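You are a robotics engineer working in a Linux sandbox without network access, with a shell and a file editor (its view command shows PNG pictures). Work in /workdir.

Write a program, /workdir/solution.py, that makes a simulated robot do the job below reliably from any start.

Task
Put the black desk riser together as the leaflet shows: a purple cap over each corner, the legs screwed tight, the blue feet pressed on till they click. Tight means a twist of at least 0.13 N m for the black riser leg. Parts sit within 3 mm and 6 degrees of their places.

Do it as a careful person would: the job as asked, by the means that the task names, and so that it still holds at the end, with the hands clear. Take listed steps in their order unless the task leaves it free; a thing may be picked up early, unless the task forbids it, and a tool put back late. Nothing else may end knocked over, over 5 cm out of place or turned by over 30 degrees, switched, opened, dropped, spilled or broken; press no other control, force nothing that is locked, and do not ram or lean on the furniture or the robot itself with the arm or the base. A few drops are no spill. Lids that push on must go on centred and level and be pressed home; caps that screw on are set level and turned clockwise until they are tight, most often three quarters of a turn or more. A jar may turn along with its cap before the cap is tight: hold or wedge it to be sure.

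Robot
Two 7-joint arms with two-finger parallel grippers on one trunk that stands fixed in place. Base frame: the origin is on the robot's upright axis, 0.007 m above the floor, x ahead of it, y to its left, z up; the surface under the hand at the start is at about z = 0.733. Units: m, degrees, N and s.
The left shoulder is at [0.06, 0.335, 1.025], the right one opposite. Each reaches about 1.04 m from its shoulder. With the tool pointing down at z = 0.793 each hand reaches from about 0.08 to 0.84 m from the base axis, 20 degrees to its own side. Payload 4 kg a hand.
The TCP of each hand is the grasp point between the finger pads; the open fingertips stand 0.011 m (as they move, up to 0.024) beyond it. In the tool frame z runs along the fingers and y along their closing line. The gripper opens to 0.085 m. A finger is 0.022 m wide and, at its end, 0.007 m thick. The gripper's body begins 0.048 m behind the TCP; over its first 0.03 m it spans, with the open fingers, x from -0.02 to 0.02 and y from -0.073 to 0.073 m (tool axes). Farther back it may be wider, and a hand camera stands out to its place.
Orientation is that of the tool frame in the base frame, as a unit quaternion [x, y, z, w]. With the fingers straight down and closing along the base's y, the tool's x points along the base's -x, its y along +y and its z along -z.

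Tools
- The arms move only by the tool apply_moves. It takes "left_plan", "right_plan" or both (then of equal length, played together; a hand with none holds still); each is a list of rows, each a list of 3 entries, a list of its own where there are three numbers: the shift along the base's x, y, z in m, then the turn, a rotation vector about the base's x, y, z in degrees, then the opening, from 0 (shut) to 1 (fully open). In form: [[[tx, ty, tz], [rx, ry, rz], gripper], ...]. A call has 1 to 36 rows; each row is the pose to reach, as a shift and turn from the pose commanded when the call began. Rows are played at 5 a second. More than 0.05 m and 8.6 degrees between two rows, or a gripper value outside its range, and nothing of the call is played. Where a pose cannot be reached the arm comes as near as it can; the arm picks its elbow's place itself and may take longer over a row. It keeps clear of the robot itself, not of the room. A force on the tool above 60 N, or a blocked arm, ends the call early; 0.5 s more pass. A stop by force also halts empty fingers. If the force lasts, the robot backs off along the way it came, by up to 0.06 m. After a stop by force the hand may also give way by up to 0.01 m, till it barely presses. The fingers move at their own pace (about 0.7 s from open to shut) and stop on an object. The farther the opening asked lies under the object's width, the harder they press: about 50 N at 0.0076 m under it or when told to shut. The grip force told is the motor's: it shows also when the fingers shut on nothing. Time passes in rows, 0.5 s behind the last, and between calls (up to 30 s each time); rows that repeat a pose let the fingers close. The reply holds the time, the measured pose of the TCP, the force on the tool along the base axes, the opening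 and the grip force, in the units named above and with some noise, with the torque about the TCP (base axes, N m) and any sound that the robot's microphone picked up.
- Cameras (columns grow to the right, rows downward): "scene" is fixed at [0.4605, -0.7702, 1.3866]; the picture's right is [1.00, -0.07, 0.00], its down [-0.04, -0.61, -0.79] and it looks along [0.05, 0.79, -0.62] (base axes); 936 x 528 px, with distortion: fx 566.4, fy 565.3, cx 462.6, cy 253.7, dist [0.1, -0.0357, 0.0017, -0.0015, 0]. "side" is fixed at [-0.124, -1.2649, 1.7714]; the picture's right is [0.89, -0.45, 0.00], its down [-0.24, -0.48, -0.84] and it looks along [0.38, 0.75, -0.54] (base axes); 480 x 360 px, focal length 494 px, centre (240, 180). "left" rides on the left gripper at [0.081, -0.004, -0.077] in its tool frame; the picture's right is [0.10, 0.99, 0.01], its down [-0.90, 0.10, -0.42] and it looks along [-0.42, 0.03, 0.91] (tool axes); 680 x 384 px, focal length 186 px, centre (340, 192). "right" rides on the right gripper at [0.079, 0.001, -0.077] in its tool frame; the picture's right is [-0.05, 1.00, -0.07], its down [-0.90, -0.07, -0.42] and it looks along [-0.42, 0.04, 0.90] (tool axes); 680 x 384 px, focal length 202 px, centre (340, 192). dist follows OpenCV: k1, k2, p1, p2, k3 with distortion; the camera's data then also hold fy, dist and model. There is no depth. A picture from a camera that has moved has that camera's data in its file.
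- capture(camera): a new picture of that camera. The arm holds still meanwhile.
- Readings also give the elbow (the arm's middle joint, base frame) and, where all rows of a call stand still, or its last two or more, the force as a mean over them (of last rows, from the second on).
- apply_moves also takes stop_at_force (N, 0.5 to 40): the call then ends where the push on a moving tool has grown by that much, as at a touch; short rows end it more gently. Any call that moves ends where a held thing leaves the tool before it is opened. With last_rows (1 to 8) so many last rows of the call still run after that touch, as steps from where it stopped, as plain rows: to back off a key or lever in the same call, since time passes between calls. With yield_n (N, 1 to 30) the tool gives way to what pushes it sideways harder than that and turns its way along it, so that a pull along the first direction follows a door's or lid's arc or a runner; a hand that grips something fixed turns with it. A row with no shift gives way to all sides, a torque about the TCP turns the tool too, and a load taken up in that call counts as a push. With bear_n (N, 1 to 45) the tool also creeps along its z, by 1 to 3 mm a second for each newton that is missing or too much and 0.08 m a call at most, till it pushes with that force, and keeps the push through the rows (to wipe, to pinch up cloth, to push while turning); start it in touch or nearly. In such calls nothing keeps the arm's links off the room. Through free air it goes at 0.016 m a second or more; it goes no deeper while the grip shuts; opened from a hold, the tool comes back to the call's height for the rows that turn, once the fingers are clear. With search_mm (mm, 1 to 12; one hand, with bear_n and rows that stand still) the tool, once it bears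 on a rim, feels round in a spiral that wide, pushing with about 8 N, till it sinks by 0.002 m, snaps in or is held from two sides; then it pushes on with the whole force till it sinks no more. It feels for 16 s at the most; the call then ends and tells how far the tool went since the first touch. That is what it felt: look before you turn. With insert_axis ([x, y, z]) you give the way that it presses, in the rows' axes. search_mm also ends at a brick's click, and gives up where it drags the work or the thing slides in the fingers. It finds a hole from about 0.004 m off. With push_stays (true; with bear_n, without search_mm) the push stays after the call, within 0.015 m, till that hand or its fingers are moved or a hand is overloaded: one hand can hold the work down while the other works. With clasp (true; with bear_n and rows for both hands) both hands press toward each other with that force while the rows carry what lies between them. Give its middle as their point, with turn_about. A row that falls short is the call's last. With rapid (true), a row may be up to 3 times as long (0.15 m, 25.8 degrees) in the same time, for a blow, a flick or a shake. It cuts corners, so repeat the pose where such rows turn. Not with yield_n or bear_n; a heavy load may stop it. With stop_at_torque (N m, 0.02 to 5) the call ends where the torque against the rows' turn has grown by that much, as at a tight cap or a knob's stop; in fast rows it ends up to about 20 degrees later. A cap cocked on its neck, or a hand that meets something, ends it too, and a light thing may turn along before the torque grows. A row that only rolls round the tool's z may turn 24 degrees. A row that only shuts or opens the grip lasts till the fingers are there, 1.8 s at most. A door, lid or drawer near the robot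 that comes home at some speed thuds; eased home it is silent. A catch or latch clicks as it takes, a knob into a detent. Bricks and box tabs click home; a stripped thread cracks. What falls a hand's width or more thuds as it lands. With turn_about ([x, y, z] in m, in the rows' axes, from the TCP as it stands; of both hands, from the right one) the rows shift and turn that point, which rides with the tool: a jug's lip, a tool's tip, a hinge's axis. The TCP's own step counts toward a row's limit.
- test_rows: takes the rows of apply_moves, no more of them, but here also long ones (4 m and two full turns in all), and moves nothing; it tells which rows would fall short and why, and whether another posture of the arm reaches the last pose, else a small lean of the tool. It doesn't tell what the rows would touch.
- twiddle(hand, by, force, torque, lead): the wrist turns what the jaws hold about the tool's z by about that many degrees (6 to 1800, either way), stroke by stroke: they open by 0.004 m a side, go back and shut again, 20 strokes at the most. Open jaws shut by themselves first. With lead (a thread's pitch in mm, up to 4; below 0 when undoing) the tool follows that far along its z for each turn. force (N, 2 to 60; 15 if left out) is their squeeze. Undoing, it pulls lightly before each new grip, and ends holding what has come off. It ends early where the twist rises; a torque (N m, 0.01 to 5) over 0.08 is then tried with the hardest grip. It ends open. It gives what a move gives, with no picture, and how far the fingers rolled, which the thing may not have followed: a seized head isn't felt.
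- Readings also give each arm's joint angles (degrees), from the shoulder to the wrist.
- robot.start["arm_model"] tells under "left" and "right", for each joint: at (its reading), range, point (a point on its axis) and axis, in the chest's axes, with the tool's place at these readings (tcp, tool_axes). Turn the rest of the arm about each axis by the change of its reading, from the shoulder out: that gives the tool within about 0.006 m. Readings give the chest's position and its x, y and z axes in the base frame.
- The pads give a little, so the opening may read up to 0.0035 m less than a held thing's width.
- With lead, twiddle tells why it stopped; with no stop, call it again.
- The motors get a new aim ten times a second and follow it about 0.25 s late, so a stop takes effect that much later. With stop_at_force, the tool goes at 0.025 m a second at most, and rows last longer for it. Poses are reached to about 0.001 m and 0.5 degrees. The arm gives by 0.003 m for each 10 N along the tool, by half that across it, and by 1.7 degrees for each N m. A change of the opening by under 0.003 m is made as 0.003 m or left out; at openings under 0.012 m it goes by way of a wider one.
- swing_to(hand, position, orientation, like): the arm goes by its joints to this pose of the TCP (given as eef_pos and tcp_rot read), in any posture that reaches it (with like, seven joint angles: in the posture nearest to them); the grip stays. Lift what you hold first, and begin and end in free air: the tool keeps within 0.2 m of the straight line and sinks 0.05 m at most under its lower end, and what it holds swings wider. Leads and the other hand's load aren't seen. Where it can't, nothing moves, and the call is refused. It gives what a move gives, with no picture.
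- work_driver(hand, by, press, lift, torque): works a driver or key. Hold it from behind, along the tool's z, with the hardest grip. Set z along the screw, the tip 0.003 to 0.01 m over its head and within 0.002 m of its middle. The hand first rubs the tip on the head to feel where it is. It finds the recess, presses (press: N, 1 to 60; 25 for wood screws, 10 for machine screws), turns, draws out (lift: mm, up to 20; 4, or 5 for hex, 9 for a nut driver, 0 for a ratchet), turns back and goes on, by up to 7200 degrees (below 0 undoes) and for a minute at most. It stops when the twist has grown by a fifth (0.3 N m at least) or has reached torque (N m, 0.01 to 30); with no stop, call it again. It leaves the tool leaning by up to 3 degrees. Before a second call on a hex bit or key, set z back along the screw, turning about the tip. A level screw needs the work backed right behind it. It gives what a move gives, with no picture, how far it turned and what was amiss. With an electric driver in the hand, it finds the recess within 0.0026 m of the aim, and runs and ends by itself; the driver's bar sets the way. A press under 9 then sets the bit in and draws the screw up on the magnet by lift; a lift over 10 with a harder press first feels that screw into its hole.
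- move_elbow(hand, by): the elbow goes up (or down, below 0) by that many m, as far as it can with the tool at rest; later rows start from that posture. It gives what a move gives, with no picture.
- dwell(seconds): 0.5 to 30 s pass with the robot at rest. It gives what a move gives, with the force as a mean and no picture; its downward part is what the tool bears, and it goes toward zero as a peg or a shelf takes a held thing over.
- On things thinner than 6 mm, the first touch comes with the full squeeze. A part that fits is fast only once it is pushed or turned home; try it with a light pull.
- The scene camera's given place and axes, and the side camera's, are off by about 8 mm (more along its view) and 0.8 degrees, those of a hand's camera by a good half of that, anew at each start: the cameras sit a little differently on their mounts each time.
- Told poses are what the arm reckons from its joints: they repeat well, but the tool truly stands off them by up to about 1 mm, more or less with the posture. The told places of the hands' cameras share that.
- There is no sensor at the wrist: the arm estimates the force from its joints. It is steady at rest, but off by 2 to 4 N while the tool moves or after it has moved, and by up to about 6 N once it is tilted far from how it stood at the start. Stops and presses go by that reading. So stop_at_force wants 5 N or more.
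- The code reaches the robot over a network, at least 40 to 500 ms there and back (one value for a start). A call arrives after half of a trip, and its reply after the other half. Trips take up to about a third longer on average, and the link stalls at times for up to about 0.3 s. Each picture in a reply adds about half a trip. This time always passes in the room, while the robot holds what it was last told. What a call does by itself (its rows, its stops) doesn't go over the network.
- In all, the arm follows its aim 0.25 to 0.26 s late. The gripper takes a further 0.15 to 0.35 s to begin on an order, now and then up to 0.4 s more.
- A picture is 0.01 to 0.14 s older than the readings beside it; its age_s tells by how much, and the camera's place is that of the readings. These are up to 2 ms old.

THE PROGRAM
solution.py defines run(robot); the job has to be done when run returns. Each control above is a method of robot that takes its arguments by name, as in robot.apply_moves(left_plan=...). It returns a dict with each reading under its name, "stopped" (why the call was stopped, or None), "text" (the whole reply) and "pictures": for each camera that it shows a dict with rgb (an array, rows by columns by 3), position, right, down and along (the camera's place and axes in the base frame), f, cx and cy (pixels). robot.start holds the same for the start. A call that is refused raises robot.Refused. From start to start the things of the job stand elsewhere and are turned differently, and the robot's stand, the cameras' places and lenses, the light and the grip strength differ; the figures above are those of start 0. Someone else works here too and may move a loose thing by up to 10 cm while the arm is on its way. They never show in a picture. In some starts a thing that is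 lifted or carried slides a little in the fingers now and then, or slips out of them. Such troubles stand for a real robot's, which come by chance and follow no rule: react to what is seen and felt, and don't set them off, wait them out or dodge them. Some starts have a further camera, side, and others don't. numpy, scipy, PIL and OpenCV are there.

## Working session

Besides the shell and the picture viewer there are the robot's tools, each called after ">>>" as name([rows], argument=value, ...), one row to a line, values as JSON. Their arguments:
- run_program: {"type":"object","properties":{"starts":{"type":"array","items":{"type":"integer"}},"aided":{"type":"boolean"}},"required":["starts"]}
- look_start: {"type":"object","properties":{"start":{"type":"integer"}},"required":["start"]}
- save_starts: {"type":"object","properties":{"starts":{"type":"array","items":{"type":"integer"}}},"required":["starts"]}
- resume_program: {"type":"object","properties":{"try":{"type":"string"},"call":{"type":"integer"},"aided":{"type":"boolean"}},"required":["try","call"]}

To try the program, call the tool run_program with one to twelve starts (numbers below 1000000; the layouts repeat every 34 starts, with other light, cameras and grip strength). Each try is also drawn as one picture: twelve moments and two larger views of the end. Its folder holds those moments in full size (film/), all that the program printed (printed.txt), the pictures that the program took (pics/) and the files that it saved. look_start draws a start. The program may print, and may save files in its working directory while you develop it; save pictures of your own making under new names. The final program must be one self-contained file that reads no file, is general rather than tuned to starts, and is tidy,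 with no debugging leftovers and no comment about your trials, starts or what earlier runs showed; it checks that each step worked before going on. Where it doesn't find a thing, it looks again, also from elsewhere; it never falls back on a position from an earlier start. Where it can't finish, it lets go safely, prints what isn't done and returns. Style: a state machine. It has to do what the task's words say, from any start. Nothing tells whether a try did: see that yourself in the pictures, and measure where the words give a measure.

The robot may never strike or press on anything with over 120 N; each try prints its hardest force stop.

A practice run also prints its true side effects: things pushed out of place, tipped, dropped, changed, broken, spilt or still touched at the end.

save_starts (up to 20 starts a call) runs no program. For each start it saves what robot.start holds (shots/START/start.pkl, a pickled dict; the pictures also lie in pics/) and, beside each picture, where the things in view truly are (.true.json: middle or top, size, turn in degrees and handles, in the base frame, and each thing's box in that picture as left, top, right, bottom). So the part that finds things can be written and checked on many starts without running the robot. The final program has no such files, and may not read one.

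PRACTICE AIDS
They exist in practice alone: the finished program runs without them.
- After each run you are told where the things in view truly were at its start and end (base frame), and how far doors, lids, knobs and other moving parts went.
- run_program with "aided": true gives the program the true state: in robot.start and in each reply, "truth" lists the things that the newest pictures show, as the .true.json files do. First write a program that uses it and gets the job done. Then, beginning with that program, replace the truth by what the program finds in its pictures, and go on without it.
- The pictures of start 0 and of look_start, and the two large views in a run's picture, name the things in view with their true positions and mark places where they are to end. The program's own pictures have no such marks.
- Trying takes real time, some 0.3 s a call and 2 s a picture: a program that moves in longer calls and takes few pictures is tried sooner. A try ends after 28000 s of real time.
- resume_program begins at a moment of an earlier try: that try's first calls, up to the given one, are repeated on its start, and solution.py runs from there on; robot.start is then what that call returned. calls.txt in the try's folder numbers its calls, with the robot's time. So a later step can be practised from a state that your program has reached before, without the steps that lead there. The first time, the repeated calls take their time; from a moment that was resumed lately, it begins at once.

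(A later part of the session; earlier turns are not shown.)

View /tmp/a.png

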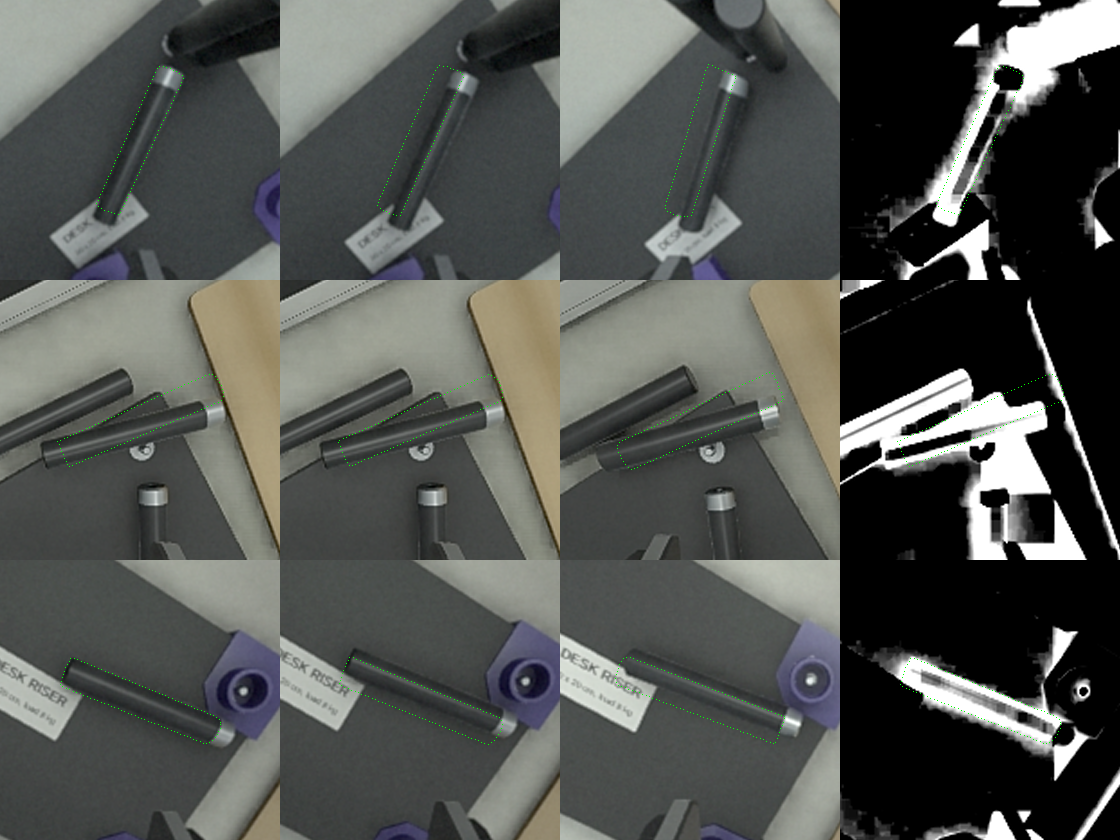

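```bash
cd /workdir && wc -l src/*.py && cat src/a_geometry.py src/b_shapes.py src/c_vision.py
```

```text
   93 src/a_geometry.py
   61 src/b_shapes.py
  270 src/c_vision.py
  207 src/d_arm.py
  316 src/e_world.py
  256 src/f_planner.py
  535 src/g_job.py
 1738 total
"""Builds the desk riser upside down: four corner caps, then four legs, then four feet.

The hand cameras find everything by fitting the parts' outlines to their pictures. A planner
chooses the hand and the grasp, and a state machine (class Job) takes each part from where it
lies to its corner and checks every step by sight, touch or sound.
Units are metres, degrees and newtons; a pose is a 4 x 4 matrix in the base frame.
"""
import itertools
import re
from dataclasses import dataclass, field
from functools import cached_property

import cv2
import numpy as np
from scipy.spatial.transform import Rotation

# ------------------------------------------------------------------------------------ geometry

MM = 0.001
UP = np.array([0.0, 0.0, 1.0])
inv = np.linalg.inv
norm = np.linalg.norm


def pose(place=(0, 0, 0), turn=(0, 0, 0)):
    """The pose at a place, turned by a rotation vector or a rotation matrix."""
    result = np.eye(4)
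    result[:3, 3] = place
    if np.ndim(turn) == 1:
        turn = Rotation.from_rotvec(turn, degrees=True).as_matrix()
    result[:3, :3] = turn
    return result


def spin(angle):
    return pose(turn=(0, 0, angle))


def rise(height):
    return pose((0, 0, height))


def carry(frame, points):
    """Points given in a frame (or in each of a stack of frames), in the parent's axes."""
    return points @ np.swapaxes(frame[..., :3, :3], -1, -2) + frame[..., None, :3, 3]


def turn_between(first, second):
    """The rotation vector, in the parent's axes, that leads from one pose to another."""
    return Rotation.from_matrix(second[:3, :3] @ first[:3, :3].T).as_rotvec(degrees=True)


def swing_between(first, second):
    """The shortest rotation vector that leads from one direction to another."""
    axis = np.cross(first, second)
    return unit(axis) * np.degrees(np.arctan2(norm(axis), np.dot(first, second)))


def unit(vector):
    return vector / (norm(vector, axis=-1, keepdims=True) + 1e-12)


def wrap(angle):
    return (angle + 180) % 360 - 180


def heading(vector):
    return np.degrees(np.arctan2(vector[..., 1], vector[..., 0]))


def tilt(frame):
    """The angle between a frame's z and its parent's."""
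    return np.degrees(np.arccos(np.clip(frame[..., 2, 2], -1, 1)))


def apart(first, second):
    return norm(first[:3, 3] - second[:3, 3])


def circle(radius, count=32):
    angles = np.arange(count) * 2 * np.pi / count
    return radius * np.c_[np.cos(angles), np.sin(angles)]


def rectangle(x0, x1, y0, y1):
    return np.array([[x0, y0], [x1, y0], [x1, y1], [x0, y1]], float)


def prism(outline, *levels):
    """The corners of a convex solid: a flat outline repeated at some heights."""
    return np.vstack([np.c_[outline, np.full(len(outline), z)] for z in levels])


# -------------------------------------------------------------------------------------- shapes
# A shape is a list of layers, each a list of convex solids of one colour; later layers hide
# earlier ones. The kit is drawn here in mm at its nominal size; its true scale is measured.

CAP, LEG, FOOT = "cap", "leg", "foot"
TABLE_GUESS = 0.733
TOP_HALF = (150.0, 100.0)
TOP_THICKNESS = 12.0
STUDS = [(122.4, 72.3), (-122.4, 72.3), (-122.4, -72.3), (122.4, -72.3)]
STUD_HEIGHT = 11.2
PLATE, SKIRT, COLLAR = 3.0, 11.0, 17.0
LEG_LENGTH, FERRULE, FOOT_HEIGHT, FOOT_SOLE = 115.0, 11.0, 24.0, 4.6
RADIUS = {CAP: 13.7, LEG: 9.4, FOOT: 12.6}
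HEIGHT = {CAP: COLLAR, LEG: LEG_LENGTH, FOOT: FOOT_HEIGHT}
SEAT = {CAP: 0.0, LEG: PLATE, FOOT: PLATE + LEG_LENGTH + FOOT_SOLE - FOOT_HEIGHT}

TOP_SHAPE = [
    [prism(rectangle(-1, 1, -1, 1) * TOP_HALF, -TOP_THICKNESS, 0)],
    [prism(rectangle(-35.25, 35.25, -17.7, 17.7), 0.2)],
    [solid + (x, y, 0) for x, y in STUDS
     for solid in (prism(circle(8.1), 0, 0.5), prism(circle(2.3, 12), 0, STUD_HEIGHT))],
]

# Each part's z is its axis and points up once the part is mounted. The leg's shape leaves out
# the bright ferrule at its threaded end.
SHAPES = {
    CAP: [[prism([(31.6, 31.6), (-22, 31.6), (-22, -8), (-8, -22), (31.6, -22)], 0, PLATE),
           prism(rectangle(28.9, 31.6, -22, 31.6), -SKIRT, PLATE),
           prism(rectangle(-22, 31.6, 28.9, 31.6), -SKIRT, PLATE),
           prism(circle(RADIUS[CAP]), PLATE, COLLAR)]],
    LEG: [[prism(circle(RADIUS[LEG]), FERRULE, LEG_LENGTH)]],
    FOOT: [[np.vstack([prism(circle(RADIUS[FOOT]), 0, 22.7), prism(circle(8), FOOT_HEIGHT)])]],
}
FERRULE_SHAPE = [[prism(circle(RADIUS[LEG]), 0, FERRULE)]]


def placed(shape, frame):
    return [[carry(frame, solid) for solid in layer] for layer in shape]


def scaled(shape, factor):
    return [[solid * factor for solid in layer] for layer in shape]


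def fingertip(width):
    """How far the fingertips stand beyond the TCP at an opening."""
    return np.sqrt(0.05715 ** 2 - (width / 2 - 0.005) ** 2) - 0.0326


def finger_shape(width):
    """Both fingers with their links and the palm, in the tool frame."""
    tip, y = fingertip(width), width / 2
    pad = np.vstack([prism(rectangle(-0.011, 0.011, y, y + 0.0075), tip, tip - 0.038),
                     prism(rectangle(-0.008, 0.008, y, y + 0.016), tip - 0.012, tip - 0.038)])
    link = np.vstack([prism(rectangle(-0.014, 0.014, y, y + 0.022), tip - 0.036),
                      prism(rectangle(-0.02, 0.02, y, y + 0.034), tip - 0.044),
                      prism(rectangle(-0.02, 0.02, 0.005, 0.073), -0.075, -0.085)])
    palm = prism(rectangle(-0.02, 0.02, -0.04, 0.04), -0.052, -0.085)
    return [[palm] + [solid * (1, side, 1) for solid in (pad, link) for side in (1, -1)]]


# -------------------------------------------------------------------------------------- vision

GAMMA = 2.2
EDGE_BIAS = 0.15  # pixels by which a whole outline may look too wide or too narrow
NEAR = 3  # pixels
FINE = [NEAR, 2, 1.5, 1.5]  # how far edges are sought in the rounds of a close fit
STREAK = "streak"  # black and darker than both its sides, as a leg is even before the black top


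def camera_pose(picture):
    axes = np.array([picture["right"], picture["down"], picture["along"]]).T
    return pose(picture["position"], Rotation.from_matrix(axes).as_matrix())


def sample(image, pixels, method=cv2.INTER_LINEAR):
    """The image's values at a two-dimensional array of pixels."""
    pixels = np.clip(pixels, -5000, 5000).astype(np.float32)
    return cv2.remap(image, pixels[..., 0], pixels[..., 1], method,
                     borderMode=cv2.BORDER_REPLICATE)


@dataclass
class Mount:
    """A hand camera's told pose in the tool frame, and its true pose relative to that."""
    told: np.ndarray
    error: np.ndarray = field(default_factory=pose)


class View:
    """One picture from a hand camera."""

    def __init__(self, picture, mount, width):
        self.rgb = np.asarray(picture["rgb"], np.float32)
        self.focal = picture["f"]
        self.centre = np.array([picture["cx"], picture["cy"]]) - 0.5
        self.told = camera_pose(picture)
        self.tool = self.told @ inv(mount.told)
        self.mount = mount
        self.width = width

    @property
    def camera(self):
        return self.told @ self.mount.error

    def project(self, points, camera=None):
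        local = carry(inv(self.camera if camera is None else camera), points)
        return self.centre + self.focal * local[..., :2] / np.maximum(local[..., 2:], 0.005)

    def paint(self, shape, grow=0):
        """The pixels that a shape in the base frame covers."""
        mask = np.zeros(self.rgb.shape[:2], np.uint8)
        for solid in itertools.chain(*shape):
            corners = np.clip(self.project(solid), -3000, 3000)
            cv2.fillConvexPoly(mask, cv2.convexHull(np.int32(corners * 8)), 1, shift=3)
        return cv2.dilate(mask, np.ones((2 * grow + 1,) * 2, np.uint8)) > 0

    @cached_property
    def blind(self):
        """The pixels that tell nothing of the room: the fingers and the picture's rim."""
        mask = self.paint(placed(finger_shape(self.width), self.tool), grow=3)
        mask[:3] = mask[-3:] = mask[:, :3] = mask[:, -3:] = True
        return mask

    def shows(self, pixels, hidden=None):
        hidden = self.blind if hidden is None else hidden
        index = np.clip(np.rint(pixels), 0, np.array(hidden.shape[::-1]) - 1).astype(int)
        return ~hidden[index[..., 1], index[..., 0]]

    @cached_property
    def light(self):
        return (self.rgb / 255) ** GAMMA

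    @cached_property
    def brightness(self):
        return np.log(cv2.GaussianBlur(self.rgb.mean(2), (0, 0), 0.7) + 6)

    @cached_property
    def chroma(self):
        """Log red and log blue over green, counted from those of the grey fingers."""
        logs = np.log(cv2.GaussianBlur(self.rgb, (0, 0), 0.9) + 6)
        chroma = logs[..., ::2] - logs[..., 1:2]
        fingers = self.blind & (self.brightness <= np.median(self.brightness[self.blind]))
        return chroma - np.median(chroma[fingers], axis=0)

    @cached_property
    def colour(self):
        """For each kind of part, how well each pixel has its colour, from 0 to 1."""
        red, blue = self.chroma[..., 0], self.chroma[..., 1]
        purple = np.clip(0.5 + (red - 0.06 * blue) / 0.08, 0, 1)
        dark = np.float32(np.percentile(self.brightness, 80)) - self.brightness
        black = np.clip((dark - 0.45) / 0.4, 0, 1) * np.clip((0.4 - blue) / 0.2, 0, 1)
        matt = cv2.morphologyEx(self.brightness, cv2.MORPH_OPEN, np.ones((5, 5)))
        groove = cv2.morphologyEx(matt, cv2.MORPH_BLACKHAT, np.ones((25, 25)))
        return {CAP: purple * np.clip((blue - 0.18) / 0.2, 0, 1),
                FOOT: (1 - purple) * np.clip((blue - 0.25) / 0.2, 0, 1),
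                LEG: black, STREAK: black * np.clip((groove - 0.06) / 0.2, 0, 1)}

    def outline(self, shape, frame, camera, hidden):
        """Points on the visible outlines of a shape (its own axes) and their pixel normals."""
        solids = [(rank, solid) for rank, layer in enumerate(shape) for solid in layer]
        local = inv(frame) @ camera
        hulls = [Hull(solid, self.project(solid, local)) for _, solid in solids]
        found = [hull.walk() for hull in hulls]
        owner = np.concatenate([np.full(len(f[0]), i) for i, f in enumerate(found)])
        points, normals = (np.vstack(column) for column in zip(*found))
        pixels = self.project(points, local)
        ranks = np.array([rank for rank, _ in solids])
        keep = self.shows(pixels, hidden)
        for i, hull in enumerate(hulls):
            tested = keep & (owner != i) & (ranks[owner] <= ranks[i])
            keep[tested] = hull.distance(pixels[tested] + 0.7 * normals[tested]) > 0
        return points[keep], normals[keep]

    def edges(self, pixels, normals, reach, kind=None):
        """How far along each normal the edge lies, and how clear it is, from 0 to 1.

        With a kind, a far edge is where that kind's colour ends, and a near one is any sharp
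        edge with that colour on its inner side.
        """
        steps = np.arange(-reach - 1, reach + 1.01, 0.5)
        sideways = (normals[:, ::-1] * (1, -1))[:, None]

        def profile(image, inset=0.0):
            lines = pixels[:, None] + (steps[:, None] - inset) * normals[:, None]
            return sum(sample(image, lines + k * sideways, cv2.INTER_CUBIC) for k in (-1, 0, 1)) / 3

        if kind and reach > NEAR:
            colour = profile(self.colour[kind])
            slope = (colour[:, :-2] - colour[:, 2:]) / 0.25
        else:
            light = profile(self.light)
            level = np.maximum(light.mean((1, 2)), 0.002) ** (1 - 1 / GAMMA)
            slope = norm(light[:, :-2] - light[:, 2:], axis=2) / (0.06 * GAMMA * level[:, None])
            if kind:
                slope *= np.clip(4 * profile(self.colour[kind], 2)[:, 1:-1], 0, 1)
        peak = np.argmax(slope[:, 1:-1] * np.exp(-0.5 * (steps[2:-2] / reach) ** 2), axis=1) + 1
        before, at, after = (slope[np.arange(len(peak)), peak + k] for k in (-1, 0, 1))
        fraction = 0.5 * (before - after) / np.minimum(before - 2 * at + after, -1e-4)
        return steps[peak + 1] + 0.5 * np.clip(fraction, -1, 1), np.clip(at, 0, 1) ** 2


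class Hull:
    """The outline of one convex solid in a picture."""

    def __init__(self, solid, pixels):
        order = cv2.convexHull(np.float32(pixels), returnPoints=False).ravel()
        self.corners, self.pixels = solid[order], pixels[order]
        sides = np.roll(self.pixels, -1, 0) - self.pixels
        self.lengths = np.minimum(norm(sides, axis=1), 700) + 1e-9
        self.normals = unit(sides[:, ::-1] * (1, -1))
        if np.sum((self.pixels - self.pixels.mean(0)) * self.normals) < 0:
            self.normals = -self.normals

    def walk(self):
        ends = np.cumsum(self.lengths)
        stations = np.arange(1.0, ends[-1], max(2.0, ends[-1] / 300))
        side = np.searchsorted(ends, stations)
        left = ((ends[side] - stations) / self.lengths[side])[:, None]
        points = self.corners[side] * left + np.roll(self.corners, -1, 0)[side] * (1 - left)
        return points, self.normals[side]

    def distance(self, pixels):
        """How far some pixels lie outside; negative for those inside."""
        return np.max(pixels @ self.normals.T - np.sum(self.pixels * self.normals, 1), axis=-1)


def adjust(views, shape, model, spread, reaches, kind=None, covers=None):
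    """Moves a shape's outlines onto the pictures' edges by robust least squares.

    model(x, view) gives the shape's frame and the camera's pose for the unknowns x, which begin
    at zero and are expected within their spread. covers(view) gives a shape that hides this one.
    Returns x and the share of the visible outline that lies on an edge.
    """
    spread = np.asarray(spread, float)
    nudges = np.diag(spread)[spread > 0]
    hidden = [view.blind | view.paint(covers(view), 2) if covers else view.blind for view in views]
    free, share = np.zeros(len(nudges)), 0.0
    for reach in reaches:
        x, rows = free @ nudges, []
        for view, mask in zip(views, hidden):
            points, normals = view.outline(shape, *model(x, view), mask)
            if len(points) == 0:
                continue
            pixels, *moved = [view.project(carry(frame, points), camera) for frame, camera in
                              (model(x + 1e-3 * nudge, view) for nudge in [0, *nudges])]
            slopes = [np.sum((other - pixels) * normals, 1) / 1e-3 for other in moved]
            slopes.append(np.full(len(points), 1.0 if kind and reach > NEAR else EDGE_BIAS))
            rows.append(np.column_stack([*view.edges(pixels, normals, reach, kind), *slopes]))
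        if sum(map(len, rows)) < 12:
            return x, 0.0
        rows = np.vstack(rows)
        offsets, clarity, slopes = rows[:, 0], rows[:, 1], rows[:, 2:]
        misses = offsets
        for tolerance in reach * np.array([1, 0.6, 0.4, 0.3, 0.3]):
            weighted = slopes.T * clarity / (1 + (misses / tolerance) ** 2) ** 2
            step = np.linalg.solve(weighted @ slopes + np.eye(len(free) + 1),
                                   weighted @ offsets - np.r_[free, 0])
            misses = offsets - slopes @ step
        free = free + step[:-1]
        share = np.mean(np.exp(-misses ** 2) * (clarity > 0.05))
    return free @ nudges, share


def nudged(frame, x):
    """A pose shifted by x[:3] and turned about its own origin by x[3:6], in the parent's axes."""
    return pose(frame[:3, 3] + x[:3], pose(turn=x[3:6])[:3, :3] @ frame[:3, :3])


def fit_pose(views, shape, guess, spread, reaches, kind=None, covers=None):
    """The pose near a guess that suits the pictures best, and the share of outline on edges."""
    x, share = adjust(views, shape, lambda x, view: (nudged(guess, x), view.camera),
                      spread, reaches, kind, covers)
    return nudged(guess, x), share


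def floor_grid(step, height):
    """A level grid of points over all that the arms can reach."""
    x, y = np.meshgrid(np.arange(0.1, 1.1, step), np.arange(-0.85, 0.85, step), indexing="ij")
    return np.stack([x, y, np.full_like(x, height)], -1)


def spot_top(view):
    """The likeliest pose of the top in one picture: a dark slab with a white label on it."""
    grid = floor_grid(0.006, TABLE_GUESS + TOP_THICKNESS * MM)
    pixels = view.project(grid)
    seen = np.float32(view.shows(pixels))
    light = sample(view.brightness, pixels)
    x, y = np.meshgrid(*[np.arange(-36, 37) * 6.0] * 2, indexing="ij")

    def mean(image, region):
        kernel = np.float32(region) / region.sum()
        cover = cv2.filter2D(seen, -1, kernel, borderType=cv2.BORDER_CONSTANT)
        total = cv2.filter2D(image * seen, -1, kernel, borderType=cv2.BORDER_CONSTANT)
        return np.where(cover > 0.5, total / np.maximum(cover, 0.5), np.nan)

    options = []
    for angle in range(-180, 0, 6):
        cos, sin = np.cos(np.radians(angle)), np.sin(np.radians(angle))
        along, across = np.abs(x * cos + y * sin), np.abs(y * cos - x * sin)
        out = np.maximum(along - TOP_HALF[0], across - TOP_HALF[1])
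        slab = (out < -12) & ((along > 48) | (across > 30))
        dark = mean(light, slab)
        rough = np.sqrt(np.abs(mean(light ** 2, slab) - dark ** 2))
        label = mean(light, (along < 30) & (across < 15)) - dark
        around = mean(light, (out > 12) & (out < 30)) - dark
        score = np.nan_to_num(np.minimum(label, around) + 0.3 * (label + around) - rough, nan=-9)
        options.append((score.max(), pose(grid.reshape(-1, 3)[score.argmax()], (0, 0, angle))))
    return max(options, key=lambda option: option[0])[1]


def fit_top(views, guess, size, reaches):
    """Fits the top's pose, the kit's size (m per nominal mm) and the cameras' mounts together.

    Returns the pose, the size, each mount with its error and the share of outline on edges.
    """
    mounts = list({id(view.mount): view.mount for view in views}.values())

    def error(x, mount):
        first = 7 + 6 * [other is mount for other in mounts].index(True)
        return mount.error @ pose(x[first:first + 3], x[first + 3:first + 6])

    def model(x, view):
        stretch = np.diag([size * (1 + x[6])] * 3 + [1])
        return nudged(guess, x) @ stretch, view.told @ error(x, view.mount)

    spread = [0.02, 0.02, 0.005, 0, 0, 5, 0.05] + ([0.002] * 3 + [0.2] * 3) * len(mounts)
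    x, share = adjust(views, TOP_SHAPE, model, spread, reaches)
    return nudged(guess, x), size * (1 + x[6]), [(m, error(x, m)) for m in mounts], share
```

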